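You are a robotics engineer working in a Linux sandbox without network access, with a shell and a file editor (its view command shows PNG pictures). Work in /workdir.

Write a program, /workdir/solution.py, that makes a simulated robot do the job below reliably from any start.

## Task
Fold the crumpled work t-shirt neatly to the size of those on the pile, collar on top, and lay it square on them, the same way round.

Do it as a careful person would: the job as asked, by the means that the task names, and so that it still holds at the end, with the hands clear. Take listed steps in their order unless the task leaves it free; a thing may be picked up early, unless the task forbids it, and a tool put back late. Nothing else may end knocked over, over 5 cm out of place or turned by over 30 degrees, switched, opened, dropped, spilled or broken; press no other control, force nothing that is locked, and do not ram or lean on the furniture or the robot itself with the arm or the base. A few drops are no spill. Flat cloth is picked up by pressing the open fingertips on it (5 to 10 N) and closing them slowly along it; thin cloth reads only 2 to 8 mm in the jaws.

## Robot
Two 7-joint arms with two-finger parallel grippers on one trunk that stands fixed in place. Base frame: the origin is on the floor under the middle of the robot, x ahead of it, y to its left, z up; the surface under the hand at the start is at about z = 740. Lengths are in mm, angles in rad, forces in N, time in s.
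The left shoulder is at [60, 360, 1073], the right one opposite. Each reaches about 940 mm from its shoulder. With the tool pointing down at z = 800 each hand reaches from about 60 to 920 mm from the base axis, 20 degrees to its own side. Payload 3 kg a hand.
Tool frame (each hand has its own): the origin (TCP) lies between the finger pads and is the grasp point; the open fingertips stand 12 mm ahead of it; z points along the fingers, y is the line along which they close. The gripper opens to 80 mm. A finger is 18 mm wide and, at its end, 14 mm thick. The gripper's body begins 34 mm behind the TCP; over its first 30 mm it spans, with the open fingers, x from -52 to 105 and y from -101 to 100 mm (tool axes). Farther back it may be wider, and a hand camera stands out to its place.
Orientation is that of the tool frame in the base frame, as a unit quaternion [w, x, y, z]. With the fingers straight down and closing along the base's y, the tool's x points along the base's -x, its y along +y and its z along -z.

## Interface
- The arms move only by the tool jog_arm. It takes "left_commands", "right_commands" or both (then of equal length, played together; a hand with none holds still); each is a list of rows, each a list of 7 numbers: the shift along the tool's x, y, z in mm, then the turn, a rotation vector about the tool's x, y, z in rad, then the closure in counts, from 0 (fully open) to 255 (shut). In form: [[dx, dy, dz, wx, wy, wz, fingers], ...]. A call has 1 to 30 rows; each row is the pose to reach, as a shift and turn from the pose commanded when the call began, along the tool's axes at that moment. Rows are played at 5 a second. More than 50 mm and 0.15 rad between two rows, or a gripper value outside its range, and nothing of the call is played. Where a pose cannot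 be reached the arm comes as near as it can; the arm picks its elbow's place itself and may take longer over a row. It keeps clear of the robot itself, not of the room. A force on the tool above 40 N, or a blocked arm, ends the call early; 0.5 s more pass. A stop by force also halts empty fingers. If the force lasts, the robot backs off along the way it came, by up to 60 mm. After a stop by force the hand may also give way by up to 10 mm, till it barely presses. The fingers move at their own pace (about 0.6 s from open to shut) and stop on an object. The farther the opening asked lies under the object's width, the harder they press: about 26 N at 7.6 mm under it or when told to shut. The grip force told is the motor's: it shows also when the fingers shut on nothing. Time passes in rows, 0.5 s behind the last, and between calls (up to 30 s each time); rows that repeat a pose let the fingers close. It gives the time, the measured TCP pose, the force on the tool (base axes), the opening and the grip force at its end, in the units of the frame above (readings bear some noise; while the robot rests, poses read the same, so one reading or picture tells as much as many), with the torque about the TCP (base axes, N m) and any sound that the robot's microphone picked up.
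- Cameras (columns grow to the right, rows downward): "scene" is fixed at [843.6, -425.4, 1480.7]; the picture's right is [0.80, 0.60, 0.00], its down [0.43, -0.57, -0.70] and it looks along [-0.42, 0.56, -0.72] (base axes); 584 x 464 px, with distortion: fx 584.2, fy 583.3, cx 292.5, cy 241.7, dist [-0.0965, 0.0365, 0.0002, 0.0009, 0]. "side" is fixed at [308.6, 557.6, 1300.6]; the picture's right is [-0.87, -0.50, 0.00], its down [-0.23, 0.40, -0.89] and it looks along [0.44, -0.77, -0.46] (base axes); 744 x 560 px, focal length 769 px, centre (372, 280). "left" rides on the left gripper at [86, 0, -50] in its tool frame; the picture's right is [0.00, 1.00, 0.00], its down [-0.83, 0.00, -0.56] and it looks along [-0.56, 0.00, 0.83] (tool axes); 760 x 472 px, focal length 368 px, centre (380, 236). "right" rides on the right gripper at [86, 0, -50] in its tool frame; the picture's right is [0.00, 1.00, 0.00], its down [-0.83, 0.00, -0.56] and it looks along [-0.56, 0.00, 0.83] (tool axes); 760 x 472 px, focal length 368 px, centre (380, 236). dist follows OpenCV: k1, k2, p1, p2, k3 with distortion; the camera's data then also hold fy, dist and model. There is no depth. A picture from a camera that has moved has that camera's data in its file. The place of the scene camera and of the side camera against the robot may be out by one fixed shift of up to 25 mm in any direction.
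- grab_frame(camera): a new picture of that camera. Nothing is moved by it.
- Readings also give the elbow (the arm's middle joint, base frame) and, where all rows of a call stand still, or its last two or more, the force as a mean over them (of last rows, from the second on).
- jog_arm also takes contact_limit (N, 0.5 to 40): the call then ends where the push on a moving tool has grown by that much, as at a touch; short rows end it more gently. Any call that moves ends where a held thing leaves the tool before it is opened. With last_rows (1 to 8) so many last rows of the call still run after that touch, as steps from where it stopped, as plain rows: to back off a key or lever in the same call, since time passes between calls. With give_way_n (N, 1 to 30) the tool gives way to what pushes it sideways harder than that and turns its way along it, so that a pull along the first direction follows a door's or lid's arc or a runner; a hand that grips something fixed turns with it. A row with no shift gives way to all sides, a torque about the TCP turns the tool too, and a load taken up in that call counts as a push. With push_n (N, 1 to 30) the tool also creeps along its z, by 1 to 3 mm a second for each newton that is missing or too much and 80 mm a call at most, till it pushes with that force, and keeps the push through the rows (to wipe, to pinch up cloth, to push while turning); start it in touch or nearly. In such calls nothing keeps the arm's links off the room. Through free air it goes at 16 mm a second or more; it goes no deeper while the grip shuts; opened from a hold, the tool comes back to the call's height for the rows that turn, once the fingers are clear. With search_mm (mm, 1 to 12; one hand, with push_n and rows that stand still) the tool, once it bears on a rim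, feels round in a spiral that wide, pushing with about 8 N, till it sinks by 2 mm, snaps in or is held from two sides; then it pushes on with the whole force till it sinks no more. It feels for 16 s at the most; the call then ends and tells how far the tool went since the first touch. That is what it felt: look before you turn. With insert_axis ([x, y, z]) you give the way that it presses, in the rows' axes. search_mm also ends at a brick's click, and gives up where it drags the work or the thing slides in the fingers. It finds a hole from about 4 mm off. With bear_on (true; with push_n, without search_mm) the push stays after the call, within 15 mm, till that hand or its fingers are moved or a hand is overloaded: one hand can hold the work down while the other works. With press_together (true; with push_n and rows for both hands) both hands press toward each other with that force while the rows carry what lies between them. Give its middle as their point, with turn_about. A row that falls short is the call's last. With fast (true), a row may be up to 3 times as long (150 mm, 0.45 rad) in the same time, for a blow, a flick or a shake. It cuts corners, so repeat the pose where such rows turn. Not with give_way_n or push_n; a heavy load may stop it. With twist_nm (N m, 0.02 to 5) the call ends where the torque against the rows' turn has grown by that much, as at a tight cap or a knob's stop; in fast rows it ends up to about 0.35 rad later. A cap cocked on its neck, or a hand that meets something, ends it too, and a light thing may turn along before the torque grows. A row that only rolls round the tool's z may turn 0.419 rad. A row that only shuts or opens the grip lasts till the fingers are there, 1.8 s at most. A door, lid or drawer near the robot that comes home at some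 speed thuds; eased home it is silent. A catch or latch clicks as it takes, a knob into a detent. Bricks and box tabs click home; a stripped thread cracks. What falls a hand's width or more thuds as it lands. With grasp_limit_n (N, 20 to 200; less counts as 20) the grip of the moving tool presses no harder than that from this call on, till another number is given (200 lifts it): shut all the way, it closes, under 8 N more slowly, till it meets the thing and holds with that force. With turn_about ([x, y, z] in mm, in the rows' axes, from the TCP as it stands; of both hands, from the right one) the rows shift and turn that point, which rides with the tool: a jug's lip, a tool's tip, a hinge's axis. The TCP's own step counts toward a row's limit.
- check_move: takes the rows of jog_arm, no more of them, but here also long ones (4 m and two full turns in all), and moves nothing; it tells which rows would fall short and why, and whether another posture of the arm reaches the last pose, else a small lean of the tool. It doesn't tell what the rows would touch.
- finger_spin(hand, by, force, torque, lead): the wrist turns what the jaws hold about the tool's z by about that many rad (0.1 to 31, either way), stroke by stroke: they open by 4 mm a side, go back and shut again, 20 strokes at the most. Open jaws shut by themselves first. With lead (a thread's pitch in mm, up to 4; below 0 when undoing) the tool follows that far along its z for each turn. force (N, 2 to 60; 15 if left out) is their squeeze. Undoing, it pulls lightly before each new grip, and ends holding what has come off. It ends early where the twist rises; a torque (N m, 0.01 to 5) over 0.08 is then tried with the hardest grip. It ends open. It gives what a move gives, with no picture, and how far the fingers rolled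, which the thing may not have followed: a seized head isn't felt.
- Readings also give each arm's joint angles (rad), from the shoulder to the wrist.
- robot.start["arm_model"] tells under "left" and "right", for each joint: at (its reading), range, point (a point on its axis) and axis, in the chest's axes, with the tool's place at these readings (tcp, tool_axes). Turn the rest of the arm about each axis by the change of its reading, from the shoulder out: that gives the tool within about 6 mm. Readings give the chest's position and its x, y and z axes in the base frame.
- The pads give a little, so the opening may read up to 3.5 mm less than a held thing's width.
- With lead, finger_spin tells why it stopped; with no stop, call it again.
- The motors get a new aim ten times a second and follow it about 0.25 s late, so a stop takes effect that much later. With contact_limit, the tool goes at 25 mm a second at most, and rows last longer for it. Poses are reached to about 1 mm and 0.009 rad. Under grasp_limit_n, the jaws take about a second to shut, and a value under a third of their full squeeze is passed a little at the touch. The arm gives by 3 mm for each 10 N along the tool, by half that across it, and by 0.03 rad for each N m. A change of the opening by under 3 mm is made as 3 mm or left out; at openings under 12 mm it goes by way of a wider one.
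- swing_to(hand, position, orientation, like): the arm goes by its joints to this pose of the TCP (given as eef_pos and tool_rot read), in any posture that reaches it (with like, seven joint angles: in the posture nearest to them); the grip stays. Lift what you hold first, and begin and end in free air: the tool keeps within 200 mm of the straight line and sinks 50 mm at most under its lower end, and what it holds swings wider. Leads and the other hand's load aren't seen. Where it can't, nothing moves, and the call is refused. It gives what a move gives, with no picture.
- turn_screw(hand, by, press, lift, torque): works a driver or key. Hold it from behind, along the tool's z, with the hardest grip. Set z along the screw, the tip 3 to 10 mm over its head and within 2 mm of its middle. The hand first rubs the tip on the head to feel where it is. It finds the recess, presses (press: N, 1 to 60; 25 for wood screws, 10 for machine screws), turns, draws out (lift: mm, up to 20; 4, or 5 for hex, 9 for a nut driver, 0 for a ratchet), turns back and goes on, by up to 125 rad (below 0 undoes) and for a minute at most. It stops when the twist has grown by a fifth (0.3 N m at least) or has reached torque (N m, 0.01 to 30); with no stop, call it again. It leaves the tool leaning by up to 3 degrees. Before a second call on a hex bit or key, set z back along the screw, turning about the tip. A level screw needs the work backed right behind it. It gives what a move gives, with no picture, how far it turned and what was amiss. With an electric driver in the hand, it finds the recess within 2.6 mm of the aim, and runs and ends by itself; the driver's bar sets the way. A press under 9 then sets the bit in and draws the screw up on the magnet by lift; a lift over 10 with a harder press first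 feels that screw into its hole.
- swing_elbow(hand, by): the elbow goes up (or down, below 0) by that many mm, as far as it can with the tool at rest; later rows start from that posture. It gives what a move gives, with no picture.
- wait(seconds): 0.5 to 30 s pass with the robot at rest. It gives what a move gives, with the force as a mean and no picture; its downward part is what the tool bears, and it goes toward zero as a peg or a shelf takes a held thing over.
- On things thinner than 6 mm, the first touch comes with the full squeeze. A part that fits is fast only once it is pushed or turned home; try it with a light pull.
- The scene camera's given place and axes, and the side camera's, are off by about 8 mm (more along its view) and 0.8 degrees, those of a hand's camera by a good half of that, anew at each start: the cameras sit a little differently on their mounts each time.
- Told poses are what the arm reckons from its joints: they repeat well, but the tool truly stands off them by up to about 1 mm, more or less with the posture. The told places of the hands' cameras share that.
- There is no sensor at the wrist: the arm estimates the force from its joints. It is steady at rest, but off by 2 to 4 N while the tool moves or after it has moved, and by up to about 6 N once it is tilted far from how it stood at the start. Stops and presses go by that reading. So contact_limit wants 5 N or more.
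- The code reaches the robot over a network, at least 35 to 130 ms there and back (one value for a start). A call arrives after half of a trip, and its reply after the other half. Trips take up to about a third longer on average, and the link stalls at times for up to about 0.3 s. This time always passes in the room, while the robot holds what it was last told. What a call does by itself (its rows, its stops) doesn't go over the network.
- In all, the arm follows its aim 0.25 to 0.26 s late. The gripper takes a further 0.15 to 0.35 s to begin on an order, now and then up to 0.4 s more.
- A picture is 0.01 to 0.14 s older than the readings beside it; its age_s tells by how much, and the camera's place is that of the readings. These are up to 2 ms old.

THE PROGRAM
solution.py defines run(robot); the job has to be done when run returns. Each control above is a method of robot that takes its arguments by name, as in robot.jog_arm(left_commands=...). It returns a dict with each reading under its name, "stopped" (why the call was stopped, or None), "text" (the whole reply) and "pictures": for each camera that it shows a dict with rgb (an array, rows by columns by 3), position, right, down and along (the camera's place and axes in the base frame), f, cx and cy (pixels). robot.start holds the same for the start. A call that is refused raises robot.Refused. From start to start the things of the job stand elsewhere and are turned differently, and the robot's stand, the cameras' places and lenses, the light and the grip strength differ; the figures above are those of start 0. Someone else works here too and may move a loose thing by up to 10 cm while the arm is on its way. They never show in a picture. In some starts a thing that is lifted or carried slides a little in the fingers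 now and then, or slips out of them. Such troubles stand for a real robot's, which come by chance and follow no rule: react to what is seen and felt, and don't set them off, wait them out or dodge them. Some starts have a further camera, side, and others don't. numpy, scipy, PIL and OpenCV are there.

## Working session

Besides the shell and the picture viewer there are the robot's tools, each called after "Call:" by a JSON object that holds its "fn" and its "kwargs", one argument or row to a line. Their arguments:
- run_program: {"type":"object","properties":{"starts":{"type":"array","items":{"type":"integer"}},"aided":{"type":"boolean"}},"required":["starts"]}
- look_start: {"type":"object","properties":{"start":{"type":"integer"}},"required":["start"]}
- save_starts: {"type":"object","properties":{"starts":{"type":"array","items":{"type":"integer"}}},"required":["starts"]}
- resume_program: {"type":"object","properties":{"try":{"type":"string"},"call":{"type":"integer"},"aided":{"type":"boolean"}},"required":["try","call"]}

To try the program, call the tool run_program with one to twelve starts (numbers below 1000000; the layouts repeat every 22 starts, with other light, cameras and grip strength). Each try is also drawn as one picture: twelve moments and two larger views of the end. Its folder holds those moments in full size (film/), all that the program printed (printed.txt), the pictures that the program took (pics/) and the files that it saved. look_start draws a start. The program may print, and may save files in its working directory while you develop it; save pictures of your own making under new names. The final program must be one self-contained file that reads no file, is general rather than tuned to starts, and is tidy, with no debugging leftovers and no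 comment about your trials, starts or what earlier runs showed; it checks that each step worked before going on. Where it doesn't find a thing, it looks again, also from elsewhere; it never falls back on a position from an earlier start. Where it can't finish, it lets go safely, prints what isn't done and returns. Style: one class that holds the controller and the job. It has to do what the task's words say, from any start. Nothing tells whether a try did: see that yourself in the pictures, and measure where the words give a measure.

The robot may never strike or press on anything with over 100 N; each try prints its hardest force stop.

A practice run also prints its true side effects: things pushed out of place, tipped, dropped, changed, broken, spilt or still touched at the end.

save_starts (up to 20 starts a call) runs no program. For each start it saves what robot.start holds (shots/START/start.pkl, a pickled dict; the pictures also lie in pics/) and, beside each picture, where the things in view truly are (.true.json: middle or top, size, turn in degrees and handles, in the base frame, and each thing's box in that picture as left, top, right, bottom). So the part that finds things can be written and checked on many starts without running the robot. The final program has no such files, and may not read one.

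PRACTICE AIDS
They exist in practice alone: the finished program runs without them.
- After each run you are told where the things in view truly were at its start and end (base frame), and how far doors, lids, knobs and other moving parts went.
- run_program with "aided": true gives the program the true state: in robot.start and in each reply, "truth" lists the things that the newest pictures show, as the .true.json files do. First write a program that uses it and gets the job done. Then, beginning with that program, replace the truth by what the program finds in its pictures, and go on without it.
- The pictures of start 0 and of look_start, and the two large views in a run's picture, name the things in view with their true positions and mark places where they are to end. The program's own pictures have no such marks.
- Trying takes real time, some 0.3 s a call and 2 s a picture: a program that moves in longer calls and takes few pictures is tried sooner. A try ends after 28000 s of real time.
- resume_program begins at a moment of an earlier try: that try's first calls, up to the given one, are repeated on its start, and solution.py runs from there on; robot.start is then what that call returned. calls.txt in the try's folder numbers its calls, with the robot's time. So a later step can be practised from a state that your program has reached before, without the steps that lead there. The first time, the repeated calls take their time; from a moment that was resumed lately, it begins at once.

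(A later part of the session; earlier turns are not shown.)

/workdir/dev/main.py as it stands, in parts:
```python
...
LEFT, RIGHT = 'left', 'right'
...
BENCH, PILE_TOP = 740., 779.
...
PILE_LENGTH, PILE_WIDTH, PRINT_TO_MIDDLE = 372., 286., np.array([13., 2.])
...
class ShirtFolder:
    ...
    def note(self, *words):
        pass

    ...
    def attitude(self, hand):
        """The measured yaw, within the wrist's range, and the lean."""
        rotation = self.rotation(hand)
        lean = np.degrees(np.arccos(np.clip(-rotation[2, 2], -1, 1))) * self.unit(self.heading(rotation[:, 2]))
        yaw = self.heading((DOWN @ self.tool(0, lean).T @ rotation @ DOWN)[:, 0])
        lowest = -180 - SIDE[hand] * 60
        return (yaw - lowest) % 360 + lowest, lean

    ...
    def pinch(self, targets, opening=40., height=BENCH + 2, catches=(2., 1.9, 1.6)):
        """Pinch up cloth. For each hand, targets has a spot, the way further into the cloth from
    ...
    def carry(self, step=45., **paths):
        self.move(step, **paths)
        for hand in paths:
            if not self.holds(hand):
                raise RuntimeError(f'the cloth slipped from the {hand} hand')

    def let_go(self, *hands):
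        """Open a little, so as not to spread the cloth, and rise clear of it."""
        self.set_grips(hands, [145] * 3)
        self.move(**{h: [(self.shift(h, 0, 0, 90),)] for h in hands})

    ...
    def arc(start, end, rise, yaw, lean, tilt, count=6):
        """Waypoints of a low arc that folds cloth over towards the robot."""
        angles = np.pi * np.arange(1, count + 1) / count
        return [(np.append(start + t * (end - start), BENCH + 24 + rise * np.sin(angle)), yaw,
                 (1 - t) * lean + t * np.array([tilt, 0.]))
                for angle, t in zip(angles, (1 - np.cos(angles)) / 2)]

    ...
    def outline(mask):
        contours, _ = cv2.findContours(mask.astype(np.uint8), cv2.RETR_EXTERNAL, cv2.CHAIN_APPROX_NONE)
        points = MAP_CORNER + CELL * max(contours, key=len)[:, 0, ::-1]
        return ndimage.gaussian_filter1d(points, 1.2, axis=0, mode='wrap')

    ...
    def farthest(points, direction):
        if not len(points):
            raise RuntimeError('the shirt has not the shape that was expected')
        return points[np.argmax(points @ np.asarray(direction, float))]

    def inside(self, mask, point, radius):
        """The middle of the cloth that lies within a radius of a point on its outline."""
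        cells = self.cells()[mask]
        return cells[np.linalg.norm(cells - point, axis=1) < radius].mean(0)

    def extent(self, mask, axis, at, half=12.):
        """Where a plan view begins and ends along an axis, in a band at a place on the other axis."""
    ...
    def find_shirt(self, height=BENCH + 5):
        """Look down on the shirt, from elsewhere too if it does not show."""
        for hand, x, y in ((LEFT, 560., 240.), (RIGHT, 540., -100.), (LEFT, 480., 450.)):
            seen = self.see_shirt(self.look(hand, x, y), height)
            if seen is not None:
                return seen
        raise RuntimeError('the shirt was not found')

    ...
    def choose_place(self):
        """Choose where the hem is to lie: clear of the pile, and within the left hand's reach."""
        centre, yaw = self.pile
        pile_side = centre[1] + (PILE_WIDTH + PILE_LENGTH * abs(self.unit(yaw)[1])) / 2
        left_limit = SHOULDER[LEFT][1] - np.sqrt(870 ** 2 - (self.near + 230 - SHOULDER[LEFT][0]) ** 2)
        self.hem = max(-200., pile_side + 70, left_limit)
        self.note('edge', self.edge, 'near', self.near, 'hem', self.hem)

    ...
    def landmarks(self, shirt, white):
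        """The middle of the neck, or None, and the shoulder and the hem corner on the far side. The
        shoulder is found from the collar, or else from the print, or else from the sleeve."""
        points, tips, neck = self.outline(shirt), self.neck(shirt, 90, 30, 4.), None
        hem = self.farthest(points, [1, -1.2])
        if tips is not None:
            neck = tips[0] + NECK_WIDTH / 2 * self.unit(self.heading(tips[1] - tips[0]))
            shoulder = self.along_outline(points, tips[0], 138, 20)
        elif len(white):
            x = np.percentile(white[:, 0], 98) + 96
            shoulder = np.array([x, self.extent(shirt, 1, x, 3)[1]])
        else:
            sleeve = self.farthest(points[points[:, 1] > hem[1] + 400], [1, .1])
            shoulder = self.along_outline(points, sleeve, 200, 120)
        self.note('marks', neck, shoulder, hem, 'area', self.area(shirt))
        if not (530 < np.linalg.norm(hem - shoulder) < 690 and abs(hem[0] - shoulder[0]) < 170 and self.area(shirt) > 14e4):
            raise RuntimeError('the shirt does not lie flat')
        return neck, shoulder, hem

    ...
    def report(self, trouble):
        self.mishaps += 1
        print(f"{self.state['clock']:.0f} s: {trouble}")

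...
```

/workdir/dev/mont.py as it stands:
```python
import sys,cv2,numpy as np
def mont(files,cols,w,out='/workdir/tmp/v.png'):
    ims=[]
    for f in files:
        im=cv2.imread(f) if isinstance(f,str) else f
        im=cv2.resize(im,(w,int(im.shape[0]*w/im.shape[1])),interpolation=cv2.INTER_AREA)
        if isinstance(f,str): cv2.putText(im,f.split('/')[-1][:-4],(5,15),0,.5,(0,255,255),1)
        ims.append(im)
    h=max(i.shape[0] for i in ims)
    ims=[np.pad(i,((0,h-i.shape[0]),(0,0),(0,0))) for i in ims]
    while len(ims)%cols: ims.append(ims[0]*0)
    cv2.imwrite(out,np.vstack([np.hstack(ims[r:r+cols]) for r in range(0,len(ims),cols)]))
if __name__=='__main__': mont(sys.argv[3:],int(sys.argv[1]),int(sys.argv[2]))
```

```bash
cd /workdir; sed -n 720,1100p dev/main.py; cat dev/hook.py; cat dev/mk.sh
```

```text
        self.let_go(*HANDS)

    def fold_hem(self):
        """Bring the hem up to the shoulders."""
        shirt, _ = self.find_shirt(BENCH + 10)
        bottom, top = np.percentile(self.outline(shirt)[:, 1], [0, 100])
        self.note('strip', bottom, top, [self.extent(shirt, 0, top - v) for v in (60, 120, 220, 340, 460, 580)])
        if abs(top - bottom - SHIRT_LENGTH) > 70:
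            raise RuntimeError('the shirt did not fold into a strip')
        near, far = self.extent(shirt, 0, bottom + 55)
        x = {LEFT: far - 36, RIGHT: max(near + 30, self.edge + 16)}
        spots = {h: np.array([x[h], self.extent(shirt, 1, x[h], 24)[0] + 24]) for h in HANDS}
        spots.update(self.pinch({LEFT: (spots[LEFT], [0, 1], [-190, -198, -205])}, 56., BENCH + 4))
        x, y = spots[LEFT]
        self.carry(20, left=[([x - 2, y + 10, BENCH + 45],), ([x - 6, y + 65, BENCH + 65], -190, (0, -22))])
        spots.update(self.pinch({RIGHT: (spots[RIGHT], [0, 1], [200], 20)}, 56., BENCH + 4))
        paths = {}
        for hand, yaw, lean, lead, inward, short in ((LEFT, -180, (0, -30), 60, 16, 17), (RIGHT, 210, (16, 0), 0, -6, 33)):
            (x, start), fold = spots[hand], top - FOLDED_LENGTH - short
            end = np.array([x - inward, 2 * fold - start, BENCH + 45])
            while not self.reaches(hand, end, self.reaching_lean(hand, end, lean)):
                end += [0, -4, 4]
            paths[hand] = [([x, start + 10 + lead, BENCH + 60],), ([x, start + 90 + .7 * lead, BENCH + 110],),
                           ([x, fold, BENCH + 125],), ([end[0], end[1] - 70, end[2] + 50], yaw, lean), (end,)]
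        self.note('hem fold', spots, fold, [path[-1][0] for path in paths.values()])
        self.carry(30, **paths)
        self.let_go(*HANDS)

    def measure_package(self):
        shirt, _ = self.find_shirt(BENCH + 15)
        fit = self.rectangle(shirt, 90)
        self.note('package', fit, 'fill', self.area(shirt) / (fit[2] * fit[3]))
        if abs(fit[2] - FOLDED_LENGTH - 6) > 25 or abs(fit[3] - 2 * HALF_WIDTH - 6) > 24 or self.area(shirt) < .87 * fit[2] * fit[3]:
            raise RuntimeError('the folded shirt has not the size and shape of those on the pile')
        return shirt, fit

    # ---------------------------------------------------------------- the pile

    def beside_pile(self, turn):
        """The pose in which the fingertips touch the middle of the side that is pushed to move the
        pile along its heading plus a turn. They lean so as to bear on the lowest shirt alone."""
        depth, tilt = (PILE_WIDTH if turn else PILE_LENGTH) / 2 + 9, 14 if self.loaded else 3
        lean = tilt * self.unit(self.pile[1] + turn)
        tip = np.append(self.pile[0] - depth * self.unit(self.pile[1] + turn), BENCH + 6 + tilt / 10)
        return tip - FINGERTIP * self.fingers(lean), lean

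    def shove(self, turn, length):
        """Push the pile by one side, with the open fingertips of the right hand."""
        angle = self.home[1] - 2 + turn
        normal, yaw = np.append(self.unit(angle), 0), angle - 2 * turn
        side, lean = self.beside_pile(turn)
        path = [side + along * normal for along in np.linspace(-24 - abs(self.pile[1] - self.home[1]), length, 9)]
        for point in path:
            while not self.reaches(RIGHT, point, lean):
                point[:2] -= 2 * self.unit(self.home[1])
        self.note('shove', turn, length, path[0], path[-1])
        self.park(LEFT)
        self.swing(RIGHT, path[0] + [0, 0, 120], yaw, lean)
        self.grip[RIGHT] = 10
        self.move(right=[(path[0] + [0, 0, rise], yaw, lean) for rise in (80, 45, 15, 0)])
        for _ in range(3):
            ahead = [(point, yaw, lean) for point in path if (point - self.position(RIGHT)) @ normal > 4]
            try:
                if ahead:
                    self.move(12, {'contact_limit': 20}, right=ahead)
                break
            except RuntimeError:
                self.note('jam')
        self.pile = self.pile[0] + max((self.position(RIGHT) - side) @ normal, 0) * normal[:2], self.pile[1]
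        self.move(right=[(self.position(RIGHT) - 15 * normal + [0, 0, rise],) for rise in (8, 130)])

    def hold_for(self, goal):
        """How far short of its middle both hands can hold the pile all the way to a goal, or None."""
        forward, way = np.append(self.unit(self.pile[1]), 0), np.append(goal - self.pile[0], 0)
        sides = {h: self.beside_pile(-SIDE[h] * 90) for h in HANDS}
        return next((back for back in range(30, 131, 10)
                     if all(self.reaches(h, side + share * way - (back - 15) * forward, lean)
                            for h, (side, lean) in sides.items() for share in (0, 1))), None)

    def slide_pile(self, goal):
        """Hold the pile between the open fingertips of both hands, and slide it to a goal."""
        back = (self.hold_for(goal) or 130) * np.append(self.unit(self.pile[1]), 0)
        outward, paths = {h: np.append(self.unit(self.pile[1] + SIDE[h] * 90), 0) for h in HANDS}, {}
        for hand in HANDS:
            side, lean = self.beside_pile(-SIDE[hand] * 90)
            paths[hand] = [(side - back + 18 * outward[hand] + [0, 0, rise], self.pile[1] - SIDE[hand] * 90, lean)
                           for rise in (120, 80, 45, 15, 0)]
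            self.swing(hand, *paths[hand][0])
            self.grip[hand] = 10
        self.move(**{h: paths[h][1:] for h in HANDS})
        squeeze = {'push_n': 14, 'press_together': True}
        self.note('slide', goal, back)
        try:
            self.set_grips(HANDS, [10] * 10, **squeeze)
            self.move(7, squeeze, **{h: [(self.shift(h, *(goal - self.pile[0]), 0),)] for h in HANDS})
            self.pile = goal, self.pile[1]
        except RuntimeError:
            self.note('jam')
        self.move(**{h: [(self.position(h) + 16 * outward[h] + [0, 0, rise],) for rise in (3, 130)] for h in HANDS})

    def fetch_pile(self, package):
        """Slide the pile to where both hands reach it, clear of the folded shirt."""
        self.find_pile()
        self.home = self.home or self.pile
        for _ in range(8):
            centre, yaw = self.pile
            clear = package[0][1] - (package[2] + PILE_WIDTH + PILE_LENGTH * abs(self.unit(yaw)[1])) / 2 - 60
            y = min(-130., clear)
            corner = [PILE_LENGTH / 2 + 5, PILE_WIDTH / 2 - 5] @ self.axes(yaw) - SHOULDER[LEFT][:2]
            x = min(np.sqrt(895 ** 2 - (corner[1] + y) ** 2) - corner[0], 700.)
            if centre[1] < y - 20:
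                self.shove(90, (y - centre[1]) / self.unit(yaw)[0])
            elif centre[0] > x + 12:
                self.slide_pile(np.array([x - 12, y]))
            else:
                return
            self.find_pile()
        raise RuntimeError('the pile did not slide within reach of both hands')

    def return_pile(self):
        """Slide the pile back: between both hands as far as the left one reaches, then sideways."""
        axes = self.axes(self.home[1] - 2)
        for _ in range(10):
            ahead, left = axes @ (self.home[0] - self.pile[0])
            goals = (self.home[0] + short * axes[1] for short in np.arange(0, 20 - left, 20))
            goal = next((goal for goal in goals if self.hold_for(goal)), None)
            if ahead > 18 and goal is not None:
                self.slide_pile(goal)
            elif abs(left) > 18:
                self.shove(np.sign(left) * 90, abs(left))
            elif ahead > 30:
                self.shove(0, ahead)
            else:
                break
            self.find_pile()
        self.note('returned', self.pile, self.home)
        if np.linalg.norm(self.home[0] - self.pile[0]) > 40:
            raise RuntimeError('the pile did not slide back to its place')
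        self.home = None

    def lay_on_pile(self, shirt, package):
        """Lift the folded shirt by its bottom fold, turn it and draw it onto the pile, print up."""
        centre, heading = package[:2]
        near, far = self.extent(shirt, 0, centre[1] - FOLDED_LENGTH / 2 + 60)
        x = {LEFT: far - 45, RIGHT: min(near + 58, far - 45 - GRIP_SPAN)}
        spots = {h: np.array([x[h], self.extent(shirt, 1, x[h])[0] + 18]) for h in HANDS}
        spots = self.pinch({LEFT: (spots[LEFT], [0, 1], [heading - 269], -10),
                            RIGHT: (spots[RIGHT], [0, 1], [heading - 70], 20)}, 56., BENCH + 8, (3.6, 3.4, 2.5))
        held = {h: self.axes(heading) @ (spots[h] - centre) for h in HANDS}
        length = -np.mean([held[h][0] for h in HANDS])
        self.note('held', held, length, [self.width(h) for h in HANDS])

        def both(*poses):
            """Waypoints from poses of the held end: its middle, its heading, its slope and the leans."""
            paths = {h: [] for h in HANDS}
            for (spot, z, angle, slope, *leans), hand in itertools.product(poses, HANDS):
                ahead, aside = (held[hand] + [length, 0]) * [.5, 1]
                point = spot + [ahead * self.unit(slope)[0], aside] @ self.axes(angle)
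                yaw = angle - 269 if hand == LEFT else .78 * angle - 50
                paths[hand].append((np.append(point, z - ahead * self.unit(slope)[1]), yaw, leans[hand == RIGHT]))
            return paths

        goal, yaw = self.pile
        up, forward, high = self.unit(heading), self.unit(yaw), PILE_TOP + FOLDED_LENGTH + 65
        start = centre - length * up
        self.carry(30, **both((start + 8 * up, BENCH + 60, heading, 20, (-8, 0), (19, 8)),
                              (start + 40 * up, BENCH + 160, heading, 60, (-5, 0), (17, 17)),
                              (start + 100 * up, BENCH + 310, heading + 10, 90, UPRIGHT, (14, 23)),
                              (start + 115 * up, high, heading + 30, 90, (0, -5), (12, 27))))
        far, near = goal + (PILE_LENGTH / 2 + 5) * forward, goal - (PILE_LENGTH / 2 - 26) * forward
        self.carry(35, **both((np.array([610, 150]), high, 155, 90, (0, -5), (5, 13)),
                              (np.array([650, goal[1]]), high, 180 + yaw, 90, (10, -7), (10, 3)),
                              (far, high, 180 + yaw, 90, (35, -10), (35, 0))))
        self.set_grips(HANDS, [SHUT] * 5)
        self.carry(25, **both((far, PILE_TOP + FOLDED_LENGTH + 5, 180 + yaw, 90, (35, -10), (35, 0)),
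                              (near + 40 * forward, PILE_TOP + 60, 180 + yaw, 160, UPRIGHT, UPRIGHT),
                              (near, PILE_TOP + 35, 180 + yaw, 170, UPRIGHT, UPRIGHT)))
        self.loaded = True
        self.let_go(*HANDS)

    def check_stack(self):
        """Whether the shirt was laid on the pile well. From now on its print tells where the pile is."""
        try:
            picture, middle, yaw = self.find_print()
        except RuntimeError:
            return False
        self.mark = self.axes(yaw) @ (self.pile[0] - middle), self.pile[1] - yaw
        return self.lies_square(picture)

    def lies_square(self, picture):
        """Whether the shirt and the pile together have the pile's outline, with nothing sticking out."""
        stack = max(self.parts(self.classify(picture, PILE_TOP + 12)[0]), key=lambda part: (part & self.footprint(0)).sum())
        centre, yaw, length, width = self.rectangle(stack, self.pile[1])
        along, aside = self.axes(yaw) @ (self.outline(stack) - centre).T
        flank = aside[np.abs(along) < length / 2 - 45]
        sticking_out = width / 2 - min(np.median(flank[flank > 0]), -np.median(flank[flank < 0]))
        self.note('stack', self.mark, length, width, 'out', sticking_out, 'fill', self.area(stack) / length / width)
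        return length < PILE_LENGTH + 28 and width < PILE_WIDTH + 22 and sticking_out < 22 and abs(self.mark[1]) < 10

    def take_off_pile(self):
        """Take the shirt off the pile again by its near left corner, for a fresh start."""
        forward, left = self.axes(self.pile[1])
        spot = self.pile[0] - (PILE_LENGTH / 2 - 45) * forward + (PILE_WIDTH / 2 - 45) * left
        self.park(RIGHT)
        self.pinch({LEFT: (spot, forward - left, [-90, -135], 0)}, 50., PILE_TOP + 12)
        self.loaded, self.mark = False, (PRINT_TO_MIDDLE, 0.)
        self.carry(left=[(self.shift(LEFT, 40, 0, 150),), ([600, spot[1] + 150, 1400], -90, (40, 0))])

    # ---------------------------------------------------------------- the job

    def report(self, trouble):
        self.mishaps += 1
        print(f"{self.state['clock']:.0f} s: {trouble}")

    def free_hands(self, keep=None):
        """After a mishap: open the hands and lift them clear, but for one that keeps its hold."""
        for hand in HANDS:
            if hand != keep:
                try:
                    self.set_grips([hand], [OPEN] * 3)
                    if self.position(hand)[2] < 900:
                        self.move(**{hand: [(self.shift(hand, 0, 0, 130),)]})
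                    self.park(hand)
                except RuntimeError as trouble:
                    self.report(trouble)

    def put_down(self):
        """Trail whatever is still held onto the free part of the bench, and free the hands."""
        hand = next((h for h in HANDS if self.holds(h) and self.position(h)[2] > 830), None)
        self.free_hands(hand)
        if hand is not None:
            x, y = max(580., self.edge + 130), 120. if self.home is not None else self.hem + 120
            try:
                self.move(**{hand: [([x, min(y + 300, 420 if hand == LEFT else 180), 1300], -SIDE[hand] * 90, (30, 0)),
                                    ([x, y, 820], None, UPRIGHT)]})
            except RuntimeError as trouble:
                self.report(trouble)
            self.free_hands()

    def prepare(self):
        """Look the bench over, and learn the errors of the hand cameras."""
        self.find_pile()
        self.calibrate(RIGHT, self.pile[0], PILE_TOP)
        self.find_edge()
        self.choose_place()
        tip = self.farthest(self.outline(self.find_shirt(BENCH + 12)[0]), [0, 1])
        self.calibrate(LEFT, tip - [0, 60], BENCH + 12)

    def open_out(self):
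        """Spread the shirt and turn it face down, going on from whatever hold a mishap leaves."""
        for tries in itertools.count(1):
            try:
                self.spread(-1 if tries % 4 == 0 else 1)
                return self.turn_face_down()
            except RuntimeError as trouble:
                if self.state['clock'] > PATIENCE:
                    raise
                self.report(trouble)
            if tries % 3:
                self.free_hands(next((h for h in (RIGHT, LEFT) if self.holds(h)), None))
            else:
                self.put_down()

    def fold_and_stack(self):
        self.fold_far_side(*self.open_out())
        self.fold_hem()
        self.fetch_pile(self.measure_package()[1])
        self.lay_on_pile(*self.measure_package())
        if not self.check_stack() and self.state['clock'] < PATIENCE - 400:
            self.take_off_pile()
            raise RuntimeError('the shirt does not lie square on the pile')

    def run(self):
        stacked = False
        try:
            self.prepare()
            while not self.loaded and self.state['clock'] < PATIENCE:
                try:
                    self.fold_and_stack()
                except RuntimeError as trouble:
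                    self.report(trouble)
                    self.put_down()
                if self.home is not None:
                    self.return_pile()
            stacked = self.loaded and self.lies_square(self.find_pile())
        except RuntimeError as trouble:
            self.report(trouble)
        self.free_hands()
        if not stacked:
            print('Not done: the shirt does not lie neatly folded on the pile.')
        if self.home is not None:
            print('Not done: the pile is not back in its place.')


def run(robot):
    ShirtFolder(robot).run()


# ---- development harness
import time, traceback
class Dev(ShirtFolder):
    limit=640
    def __init__(s, robot):
        s.f=open('log.txt','w'); s.t0=time.time(); s.calls=0
        super().__init__(robot)
        for h in HANDS:
            if s.width(h)<15: s.grip[h]=255
    def fmt(s,v):
        if isinstance(v,(np.ndarray,list,tuple)): return '['+' '.join(s.fmt(x) for x in v)+']'
        if isinstance(v,dict): return '{'+' '.join(f'{k}:{s.fmt(x)}' for k,x in v.items())+'}'
        if isinstance(v,(float,np.floating)): return f'{v:.0f}' if abs(v)>=20 else f'{v:.2f}'.rstrip('0').rstrip('.')
        return str(v)
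    def note(s,*w): print(f"{s.state['clock']:.0f}",*[s.fmt(x) for x in w],file=s.f,flush=True)
    def jog(s,**k):
        import sys
        if s.state['clock']>s.limit: raise TimeoutError('dev limit')
        try: super().jog(**k)
        finally:
            r=s.state; f=sys._getframe(1)
            while f.f_code.co_name in ('move','carry','set_grips','press','tension'): f=f.f_back
            short=[l[:150] for l in r['text'].splitlines() if 'out of reach' in l or 'short' in l]
            s.note('  .',f.f_code.co_name,*[f"{h[0]}:{s.fmt(r[h+'_eef_pos'])} F{[round(v) for v in r[h+'_ft_force']]} w{r[h+'_grip_width']}" for h in HANDS],r['stopped'] or '',*short)
    forced=False
    def take_heap(s,end):
        if s.edge<400 and not s.forced: s.forced=True; s.note('FORCED'); end=-1
        super().take_heap(end)
    def report(s,t): s.mishaps+=1; s.note('TROUBLE',str(t)[:140])
class Tap:
    def __init__(s,robot): s.r=robot; s.d=None
    def __getattr__(s,n): return getattr(s.r,n)
    def grab_frame(s,camera):
        r=s.r.grab_frame(camera=camera); d=s.d; d.calls+=1
        if not any('own_corners' in t for t in r.get('truth',[])): d.note('  G',d.calls)
        for t in r.get('truth',[]):
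            if 'own_corners' in t: d.note('  T',d.calls,t['own_corners'],'neck',t['neck'],'open',t['lies_open'],'top',t['top_z'],'box',t['corners'] if t['lies_open']<.5 else '')
            elif 'folded' in t['name'] and d.home is not None: d.note('  P',t['centre'],t['yaw'],t['foot_top_z'])
        return r
def run(robot):
    tap=Tap(robot); d=tap.d=Dev(tap)
    try: plan(d); print('ok',round(d.state['clock']),round(time.time()-d.t0))
    except Exception as e:
        traceback.print_exc(file=d.f); print('EXC',round(d.state['clock']),repr(e)[:150])
    d.f.close()
def plan(d): d.run()
#!/bin/bash
# usage: mk.sh [plan.py]
cd /workdir; cat dev/main.py dev/hook.py ${1:+dev/lib.py} $1 > solution.py; python3 -c "import ast;ast.parse(open('solution.py').read())" && echo built
```

```bash
cd /workdir; grep -E '^[0-9]+ (strip|package)' runs/077*/log.txt runs/078*/log.txt | cut -c1-220; cat dev/at.py; cat dev/fin.py; ls runs | tail -30
```

```text
runs/077_start101/log.txt:260 strip -200 498 [[452 706] [448 710] [446 712] [446 714] [444 712] [442 704]]
runs/077_start101/log.txt:302 package [[578 314] 91 360 270] fill 0.93
runs/077_start101/log.txt:336 package [[577 314] 91 361 269] fill 0.93
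runs/077_start102/log.txt:254 strip -148 533 [[528 794] [526 798] [526 794] [518 790] [518 780] [518 772]]
runs/077_start102/log.txt:294 package [[658 347] 88 369 273] fill 0.92
runs/077_start102/log.txt:357 package [[658 347] 88 369 273] fill 0.93
runs/077_start104/log.txt:259 strip -198 501 [[442 690] [436 696] [438 696] [436 700] [432 700] [432 696]]
runs/077_start104/log.txt:303 package [[561 317] 91 358 268] fill 0.92
runs/077_start104/log.txt:360 package [[561 317] 91 358 268] fill 0.93
runs/077_start107/log.txt:254 strip -177 513 [[438 688] [436 690] [436 690] [436 686] [436 680] [434 672]]
runs/077_start107/log.txt:293 package [[558 334] 90 354 265] fill 0.94
runs/077_start107/log.txt:327 package [[558 332] 91 354 265] fill 0.94
runs/077_start109/log.txt:259 strip -204 486 [[486 728] [482 734] [478 734] [472 738] [474 740] [476 738]]
runs/077_start109/log.txt:306 package [[602 301] 91 363 266] fill 0.93
runs/077_start109/log.txt:365 package [[603 300] 91 364 266] fill 0.92
runs/077_start142/log.txt:267 strip -190 512 [[478 720] [472 730] [474 732] [468 734] [468 732] [468 732]]
runs/077_start142/log.txt:310 package [[598 329] 92 357 267] fill 0.93
runs/077_start142/log.txt:376 package [[598 328] 92 358 266] fill 0.93
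runs/077_start88/log.txt:297 strip -148 534 [[532 784] [530 786] [528 788] [526 788] [522 786] [518 780]]
runs/077_start88/log.txt:336 package [[655 351] 90 362 264] fill 0.93
runs/077_start88/log.txt:397 package [[655 352] 91 363 264] fill 0.93
runs/077_start89/log.txt:253 strip -203 479 [[454 718] [456 716] [458 720] [452 724] [448 720] [444 716]]
runs/077_start89/log.txt:292 package [[583 295] 91 361 272] fill 0.93
runs/077_start89/log.txt:331 package [[583 294] 91 361 272] fill 0.93
runs/077_start93/log.txt:256 strip -196 500 [[448 702] [444 700] [442 702] [442 706] [438 706] [436 708]]
runs/077_start93/log.txt:296 package [[573 319] 90 358 274] fill 0.92
runs/077_start93/log.txt:335 package [[573 319] 90 358 274] fill 0.92
runs/077_start97/log.txt:274 strip -158 522 [[444 700] [442 706] [442 708] [440 706] [436 700] [440 688]]
runs/077_start97/log.txt:314 package [[573 338] 91 360 271] fill 0.93
runs/077_start97/log.txt:368 package [[573 338] 91 360 271] fill 0.93
runs/078_start106/log.txt:356 strip -197 491 [[446 684] [444 690] [442 698] [438 704] [440 700] [440 704]]
runs/078_start106/log.txt:400 package [[560 304] 94 357 273] fill 0.92
runs/078_start106/log.txt:438 package [[560 303] 94 357 273] fill 0.92
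runs/078_start108/log.txt:260 strip -192 499 [[472 734] [476 738] [474 738] [470 736] [468 732] [470 728]]
runs/078_start108/log.txt:301 package [[601 316] 90 360 266] fill 0.94
runs/078_start108/log.txt:358 package [[603 316] 90 360 266] fill 0.94
runs/078_start110/log.txt:266 strip -166 538 [[520 770] [516 770] [512 774] [512 778] [514 780] [514 780]]
runs/078_start110/log.txt:307 package [[640 350] 91 368 264] fill 0.93
runs/078_start110/log.txt:368 package [[640 350] 92 367 265] fill 0.93
runs/078_start122/log.txt:260 strip -190 499 [[478 726] [478 730] [476 726] [474 720] [474 716] [474 710]]
runs/078_start122/log.txt:307 package [[601 319] 90 354 258] fill 0.94
runs/078_start122/log.txt:367 package [[601 318] 90 354 258] fill 0.93
runs/078_start182/log.txt:256 strip -110 572 [[566 830] [564 860] [560 880] [558 854] [558 834] [552 818]]
runs/078_start182/log.txt:295 package [[728 382] 90 373 344] fill 0.82
runs/078_start204/log.txt:256 strip -112 580 [[560 824] [560 844] [556 854] [558 818] [556 814] [556 806]]
runs/078_start204/log.txt:294 package [[714 388] 89 376 321] fill 0.81
runs/078_start226/log.txt:258 strip -98 592 [[562 802] [560 864] [560 852] [558 820] [558 818] [558 824]]
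runs/078_start226/log.txt:298 package [[714 400] 89 379 322] fill 0.8
runs/078_start226/log.txt:601 strip -98 584 [[552 810] [548 812] [546 814] [550 812] [556 814] [558 806]]
runs/078_start226/log.txt:640 package [[677 392] 90 380 274] fill 0.91
runs/078_start248/log.txt:261 strip -110 583 [[564 816] [560 840] [556 838] [552 816] [550 810] [556 798]]
runs/078_start248/log.txt:303 package [[703 393] 89 369 305] fill 0.84
runs/078_start95/log.txt:364 strip -198 492 [[442 682] [440 690] [434 690] [430 684] [430 676] [434 696]]
runs/078_start95/log.txt:402 package [[561 308] 91 361 257] fill 0.92
runs/078_start95/log.txt:439 package [[562 309] 90 362 256] fill 0.93
runs/078_start96/log.txt:262 strip -194 476 [[488 742] [488 744] [490 746] [486 750] [482 756] [476 754]]
runs/078_start96/log.txt:303 package [[611 288] 92 366 273] fill 0.91
runs/078_start96/log.txt:364 package [[611 288] 92 366 273] fill 0.91
runs/078_start99/log.txt:575 strip -174 508 [[458 708] [454 714] [450 716] [446 718] [442 720] [436 718]]
runs/078_start99/log.txt:617 package [[579 324] 92 360 276] fill 0.9
"""at.py RUN keyword [cols res x0 x1 y0 y1 z] [starts]: picture taken just before the last log line with that keyword"""
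import sys,glob,re; sys.path.insert(0,'/workdir/dev')
from ortho import *
from mont import mont
a=sys.argv; cols=int(a[3]); res=float(a[4]); box=tuple(map(float,a[5:9])); z=float(a[9]); ims=[]
for d in sorted(glob.glob(f'/workdir/runs/{a[1]}_start*'),key=lambda d:int(d.split('start')[-1])):
    if len(a)>10 and d.split('start')[-1] not in a[10].split(','): continue
    L=open(d+'/log.txt').read().splitlines(); fs=[f for f in sorted(glob.glob(d+'/pics/*.png'),key=lambda f:int(f.split('/')[-1].split('_')[0])) if '/000_' not in f]
    key=a[2].rstrip('*+'); hits=[]; n=None
    for l in L:
        m=re.match(r'\d+   [TG] (\d+)',l)
        if m: n=int(m[1])
        elif re.match(r'\d+ '+key,l): hits.append((n,l.split()[0]))
    for n,t in (hits if a[2].endswith('*') else hits[:1] if a[2].endswith('+') else hits[-1:]):
        im=grid(ortho(load(fs[n-1]),z,res,box),res,box,100)[:,:,::-1].copy(); im=cv2.convertScaleAbs(im,alpha=1.25)
        cv2.putText(im,d.split('start')[-1]+' t'+t,(30,30),0,.6,(255,255,255),1); ims.append(im)
mont(ims,cols,ims[0].shape[1]); print(len(ims))
"""fin.py RUN [pick]: last picture of each start, in the frame of the true pile, with its box"""
import sys,glob,re; sys.path.insert(0,'/workdir/dev')
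from ortho import *
from mont import mont
a=sys.argv; ims=[]; pick=int(a[2]) if len(a)>2 else -1; res=.9
for d in sorted(glob.glob(f'/workdir/runs/{a[1]}_start*'),key=lambda d:int(d.split('start')[-1])):
    log=open(d+'/log.txt').read(); m=re.findall(r'^\d+ pile \[\[(\S+) (\S+)\] (\S+)\]',log,re.M)
    if ' stack ' not in log: continue
    x,y,yaw=map(float,m[-1]); b=re.findall(r'bias right \[(\S+) (\S+)\]',log); bx,by=map(float,b[0]) if b else (7,-2)
    f=[f for f in sorted(glob.glob(d+'/pics/*right.png')) if '/000_' not in f][pick]
    box=(x+bx-240,x+bx+240,y+by-200,y+by+200)
    im=ortho(load(f),790,res,box)[:,:,::-1].copy(); h,w=im.shape[:2]
    im=cv2.warpAffine(im,cv2.getRotationMatrix2D((w/2,h/2),-yaw,1),(w,h)); im=cv2.convertScaleAbs(im,alpha=1.2)
    for (L,W,c) in ((372,286,(0,255,255)),):
        for sx in (-1,1):
            for sy in (-1,1):
                p=np.array([w/2+sy*W/2/res,h/2+sx*L/2/res]).astype(int)
                cv2.line(im,tuple(p),(p[0]-sy*30,p[1]),c,1); cv2.line(im,tuple(p),(p[0],p[1]-sx*30),c,1)
    cv2.putText(im,d.split('start')[-1],(6,20),0,.6,(255,255,255),1); ims.append(im)
mont(ims,5 if len(ims)>8 else 4 if len(ims)>3 else len(ims),ims[0].shape[1])
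076_start120
076_start68
076_start70
076_start75
076_start81
076_start86
077_start101
077_start102
077_start104
077_start107
077_start109
077_start138
077_start142
077_start160
077_start88
077_start89
077_start93
077_start97
078_start105
078_start106
078_start108
078_start110
078_start122
078_start182
078_start204
078_start226
078_start248
078_start95
078_start96
078_start99
```

```bash
cd /workdir; python3 dev/at.py 078 'strip*' 5 2 480 1000 -180 660 750 182,204,226,248
```

```text
5
```

View /workdir/tmp/v.png

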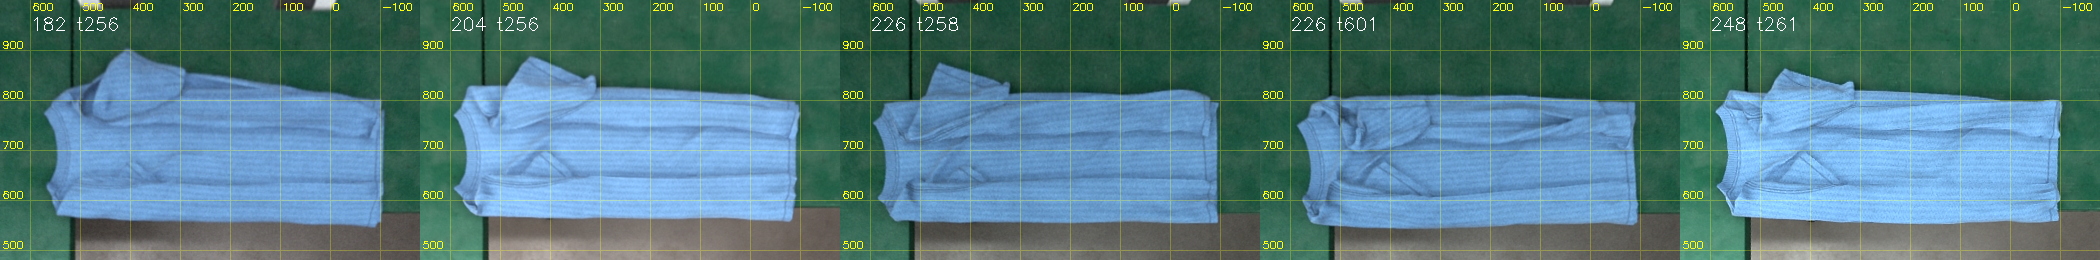

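```bash
cd /workdir; python3 - <<'E'
s=open('dev/main.py').read()
def rep(a,b):
    global s
    assert s.count(a)==1,(a,s.count(a))
    s=s.replace(a,b)
rep('''    def fold_hem(self):
        """Bring the hem up to the shoulders."""
        shirt, _ = self.find_shirt(BENCH + 10)
''','''    def tuck_sleeve(self):
        """Fold in what of the far sleeve still lies beyond the width of the pile; returns the strip."""
        shirt, _ = self.find_shirt(BENCH + 10)
        for _ in range(2):
            points = self.outline(shirt)
            tip = self.farthest(points[points[:, 1] > points[:, 1].max() - 330], [1, 0])
            beyond = tip[0] - self.extent(shirt, 0, tip[1], 40)[0] - PILE_WIDTH
            self.note('sleeve', tip, beyond)
            if beyond < 2:
                break
            spot = self.pinch({LEFT: (self.inside(shirt, tip, 30), [-1, 0], [-180, 0])})[LEFT]
            self.carry(20, left=self.arc(spot, spot - [150 + 1.5 * beyond, 15], 45, *self.attitude(LEFT), 0))
            self.let_go(LEFT)
            shirt, _ = self.find_shirt(BENCH + 10)
        return shirt

    def fold_hem(self, shirt):
        """Bring the hem up to the shoulders."""
''')
rep("        self.fold_hem()\n","        self.fold_hem(self.tuck_sleeve())\n")
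rep("np.sqrt(870 ** 2","np.sqrt(885 ** 2")
rep("end += [0, -4, 4]","end += [0, -4, 5.5]")
rep("(530 < np.linalg.norm(hem - shoulder) < 690","(490 < np.linalg.norm(hem - shoulder) < 690")
open('dev/main.py','w').write(s)
h=open('dev/hook.py').read()
a=h.index("    forced=False"); b=h.index("    def report(s,t)")
h=h[:a]+h[b:]
h=h.replace("limit=640","limit=720")
open('dev/hook.py','w').write(h)
E
grep -E '^[0-9]+ stack' runs/07[5-8]*/log.txt | cut -c1-200; grep -E '^[0-9]+ (hem fold|far fold|edge )' runs/078_start{182,204,226,248}/log.txt | cut -c1-250
```

```text
runs/077_start101/log.txt:375 stack [[-16.37 13.17] 1.07] 373 283 out 5.48 fill 0.94
runs/077_start101/log.txt:400 stack [[-16.37 13.17] 1.07] 375 283 out 4.94 fill 0.94
runs/077_start102/log.txt:399 stack [[-16.71 4.42] 1.98] 375 284 out 5.35 fill 0.93
runs/077_start102/log.txt:448 stack [[-16.71 4.42] 1.98] 374 285 out 5.07 fill 0.93
runs/077_start104/log.txt:400 stack [[-2.64 -0.59] -3.82] 377 291 out 7.67 fill 0.92
runs/077_start104/log.txt:443 stack [[-2.64 -0.59] -3.82] 378 291 out 7.48 fill 0.92
runs/077_start107/log.txt:371 stack [[-8.69 -1.95] -3.13] 371 293 out 9.37 fill 0.9
runs/077_start107/log.txt:395 stack [[-8.69 -1.95] -3.13] 371 293 out 9.87 fill 0.9
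runs/077_start109/log.txt:405 stack [[-23 2.47] -0.98] 377 293 out 5.78 fill 0.91
runs/077_start109/log.txt:448 stack [[-23 2.47] -0.98] 378 292 out 5.03 fill 0.91
runs/077_start142/log.txt:420 stack [[1.74 7.66] -2.69] 376 280 out 5.9 fill 0.92
runs/077_start142/log.txt:469 stack [[1.74 7.66] -2.69] 372 280 out 5.06 fill 0.92
runs/077_start88/log.txt:438 stack [[-12.6 10.8] -4.5] 388 280 out 4.02 fill 0.94
runs/077_start88/log.txt:482 stack [[-12.6 10.8] -4.5] 384 278 out 4.11 fill 0.94
runs/077_start89/log.txt:371 stack [[-23 12.64] -7.35] 382 278 out 1.52 fill 0.93
runs/077_start89/log.txt:400 stack [[-23 12.64] -7.35] 381 278 out 2.26 fill 0.93
runs/077_start93/log.txt:378 stack [[-6.28 14.45] -1.72] 378 285 out 3 fill 0.92
runs/077_start93/log.txt:406 stack [[-6.28 14.45] -1.72] 376 283 out 2.79 fill 0.93
runs/077_start97/log.txt:408 stack [[-22 -7.23] -0.69] 377 286 out 8.65 fill 0.93
runs/077_start97/log.txt:439 stack [[-22 -7.23] -0.69] 378 285 out 8.2 fill 0.93
runs/078_start106/log.txt:481 stack [[-23 -1] -3.48] 384 298 out 7.31 fill 0.91
runs/078_start106/log.txt:508 stack [[-23 -1] -3.48] 383 289 out 2.37 fill 0.93
runs/078_start108/log.txt:398 stack [[-6.38 3.55] -4.67] 380 291 out 5.65 fill 0.92
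runs/078_start108/log.txt:442 stack [[-6.38 3.55] -4.67] 379 290 out 5.52 fill 0.92
runs/078_start110/log.txt:410 stack [[-13.59 13.18] -5.08] 365 275 out 5.11 fill 0.93
runs/078_start110/log.txt:454 stack [[-13.59 13.18] -5.08] 366 276 out 5.74 fill 0.93
runs/078_start122/log.txt:408 stack [[-8.77 10.06] 0.31] 373 282 out 8.31 fill 0.91
runs/078_start122/log.txt:454 stack [[-8.77 10.06] 0.31] 374 280 out 6.91 fill 0.92
runs/078_start95/log.txt:480 stack [[-6.79 30] 3.44] 377 298 out 10.45 fill 0.9
runs/078_start95/log.txt:506 stack [[-6.79 30] 3.44] 378 297 out 8.5 fill 0.9
runs/078_start96/log.txt:408 stack [[-32 15.77] -7.44] 386 294 out 7.63 fill 0.92
runs/078_start96/log.txt:451 stack [[-32 15.77] -7.44] 388 291 out 6.24 fill 0.92
runs/078_start182/log.txt:15 edge 576 near 558 hem -116
runs/078_start182/log.txt:48 edge 576 near 558 hem -116
runs/078_start182/log.txt:127 edge target 630 [[821 408] [-0.85 -0.53] [-58 -43 -28 -13.13 1.87]]
runs/078_start182/log.txt:222 edge target 50 [[915 458] [-0.72 -0.69] [-216 -201 -188]]
runs/078_start182/log.txt:241 far fold 560 832 {left:[915 458] right:[891 -90]} [[766 462 764] [750 -90 764]]
runs/078_start182/log.txt:276 hem fold {left:[772 -86] right:[592 -82]} 189 [[756 495 785] [598 375 869]]
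runs/078_start182/log.txt:323 edge 576 near 558 hem -116
runs/078_start182/log.txt:413 edge target 630 [[828 405] [-0.78 -0.63] [-51 -36 -21 -6.01 8.99]]
runs/078_start204/log.txt:15 edge 578 near 558 hem -116
runs/078_start204/log.txt:47 edge 578 near 558 hem -116
runs/078_start204/log.txt:128 edge target 630 [[833 402] [-0.85 -0.53] [-58 -43 -28 -13.15 1.85]]
runs/078_start204/log.txt:223 edge target 50 [[921 486] [-0.6 -0.8] [-207 -192 -179]]
runs/078_start204/log.txt:242 far fold 558 826 {left:[921 486] right:[895 -97]} [[747 490 764] [734 -97 764]]
runs/078_start204/log.txt:276 hem fold {left:[760 -86] right:[594 -78]} 197 [[744 513 785] [600 377 881]]
runs/078_start204/log.txt:349 edge 578 near 558 hem -116
runs/078_start204/log.txt:438 edge target 630 [[745 461] [-1 0.06] [-94 -79 -64 -49 -34]]
runs/078_start204/log.txt:497 edge target 630 [[726 467] [-1 -0.05] [-87 -72 -57 -42 -27]]
runs/078_start204/log.txt:567 edge 578 near 558 hem -116
runs/078_start226/log.txt:15 edge 578 near 558 hem -116
runs/078_start226/log.txt:45 edge 578 near 558 hem -116
runs/078_start226/log.txt:125 edge target 630 [[826 407] [-0.87 -0.49] [-61 -46 -31 -15.91 -0.91]]
runs/078_start226/log.txt:223 edge target 50 [[926 505] [-0.55 -0.84] [-203 -188 -175]]
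runs/078_start226/log.txt:242 far fold 558 826 {left:[923 505] right:[884 -66]} [[746 509 764] [745 -66 764]]
runs/078_start226/log.txt:279 hem fold {left:[788 -72] right:[594 -72]} 209 [[772 521 785] [600 377 897]]
runs/078_start226/log.txt:325 edge 578 near 558 hem -116
runs/078_start226/log.txt:420 edge target 630 [[811 414] [-0.84 -0.55] [-57 -42 -27 -11.63 3.37]]
runs/078_start226/log.txt:564 edge target 95 [[924 448] [-0.81 -0.59] [-224 -209 -196]]
runs/078_start226/log.txt:585 far fold 546 814 {left:[924 448] right:[888 -74]} [[721 452 764] [717 -74 764]]
runs/078_start226/log.txt:622 hem fold {left:[766 -68] right:[594 -74]} 201 [[750 502 785] [600 376 885]]
runs/078_start248/log.txt:15 edge 576 near 558 hem -116
runs/078_start248/log.txt:42 edge 576 near 558 hem -116
runs/078_start248/log.txt:130 edge target 630 [[850 388] [-0.85 -0.52] [-59 -44 -29 -13.57 1.43]]
runs/078_start248/log.txt:228 edge target 50 [[925 480] [-0.58 -0.81] [-206 -191 -178]]
runs/078_start248/log.txt:246 far fold 556 828 {left:[925 480] right:[892 -90]} [[746 484 764] [740 -90 764]]
runs/078_start248/log.txt:284 hem fold {left:[760 -82] right:[592 -78]} 200 [[744 514 785] [598 378 885]]
runs/078_start248/log.txt:326 edge 576 near 558 hem -116
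runs/078_start248/log.txt:411 edge target 630 [[766 461] [-0.81 0.59] [-126 -111 -96 -81 -66]]
runs/078_start248/log.txt:475 edge target 650 [[906 375] [-0.97 -0.23] [-77 -62 -47 -32 -16.78]]
runs/078_start248/log.txt:550 edge target 650 [[901 379] [-0.95 -0.33] [-71 -56 -41 -26 -11.03]]
runs/078_start248/log.txt:590 edge 576 near 558 hem -116
```

```bash
cd /workdir; python3 - <<'E'
s=open('dev/main.py').read()
a="""        return length < PILE_LENGTH + 28 and width < PILE_WIDTH + 22 and sticking_out < 22 and abs(self.mark[1]) < 10
"""
b="""        return (length < PILE_LENGTH + 28 and width < PILE_WIDTH + 22 and sticking_out < 22
                and abs(self.mark[0][1] - PRINT_TO_MIDDLE[1]) < 26 and abs(self.mark[1]) < 10)
"""
assert a in s
open('dev/main.py','w').write(s.replace(a,b))
E
cp dev/main.py dev/main_v12.py; dev/mk.sh
```

```text
built
```

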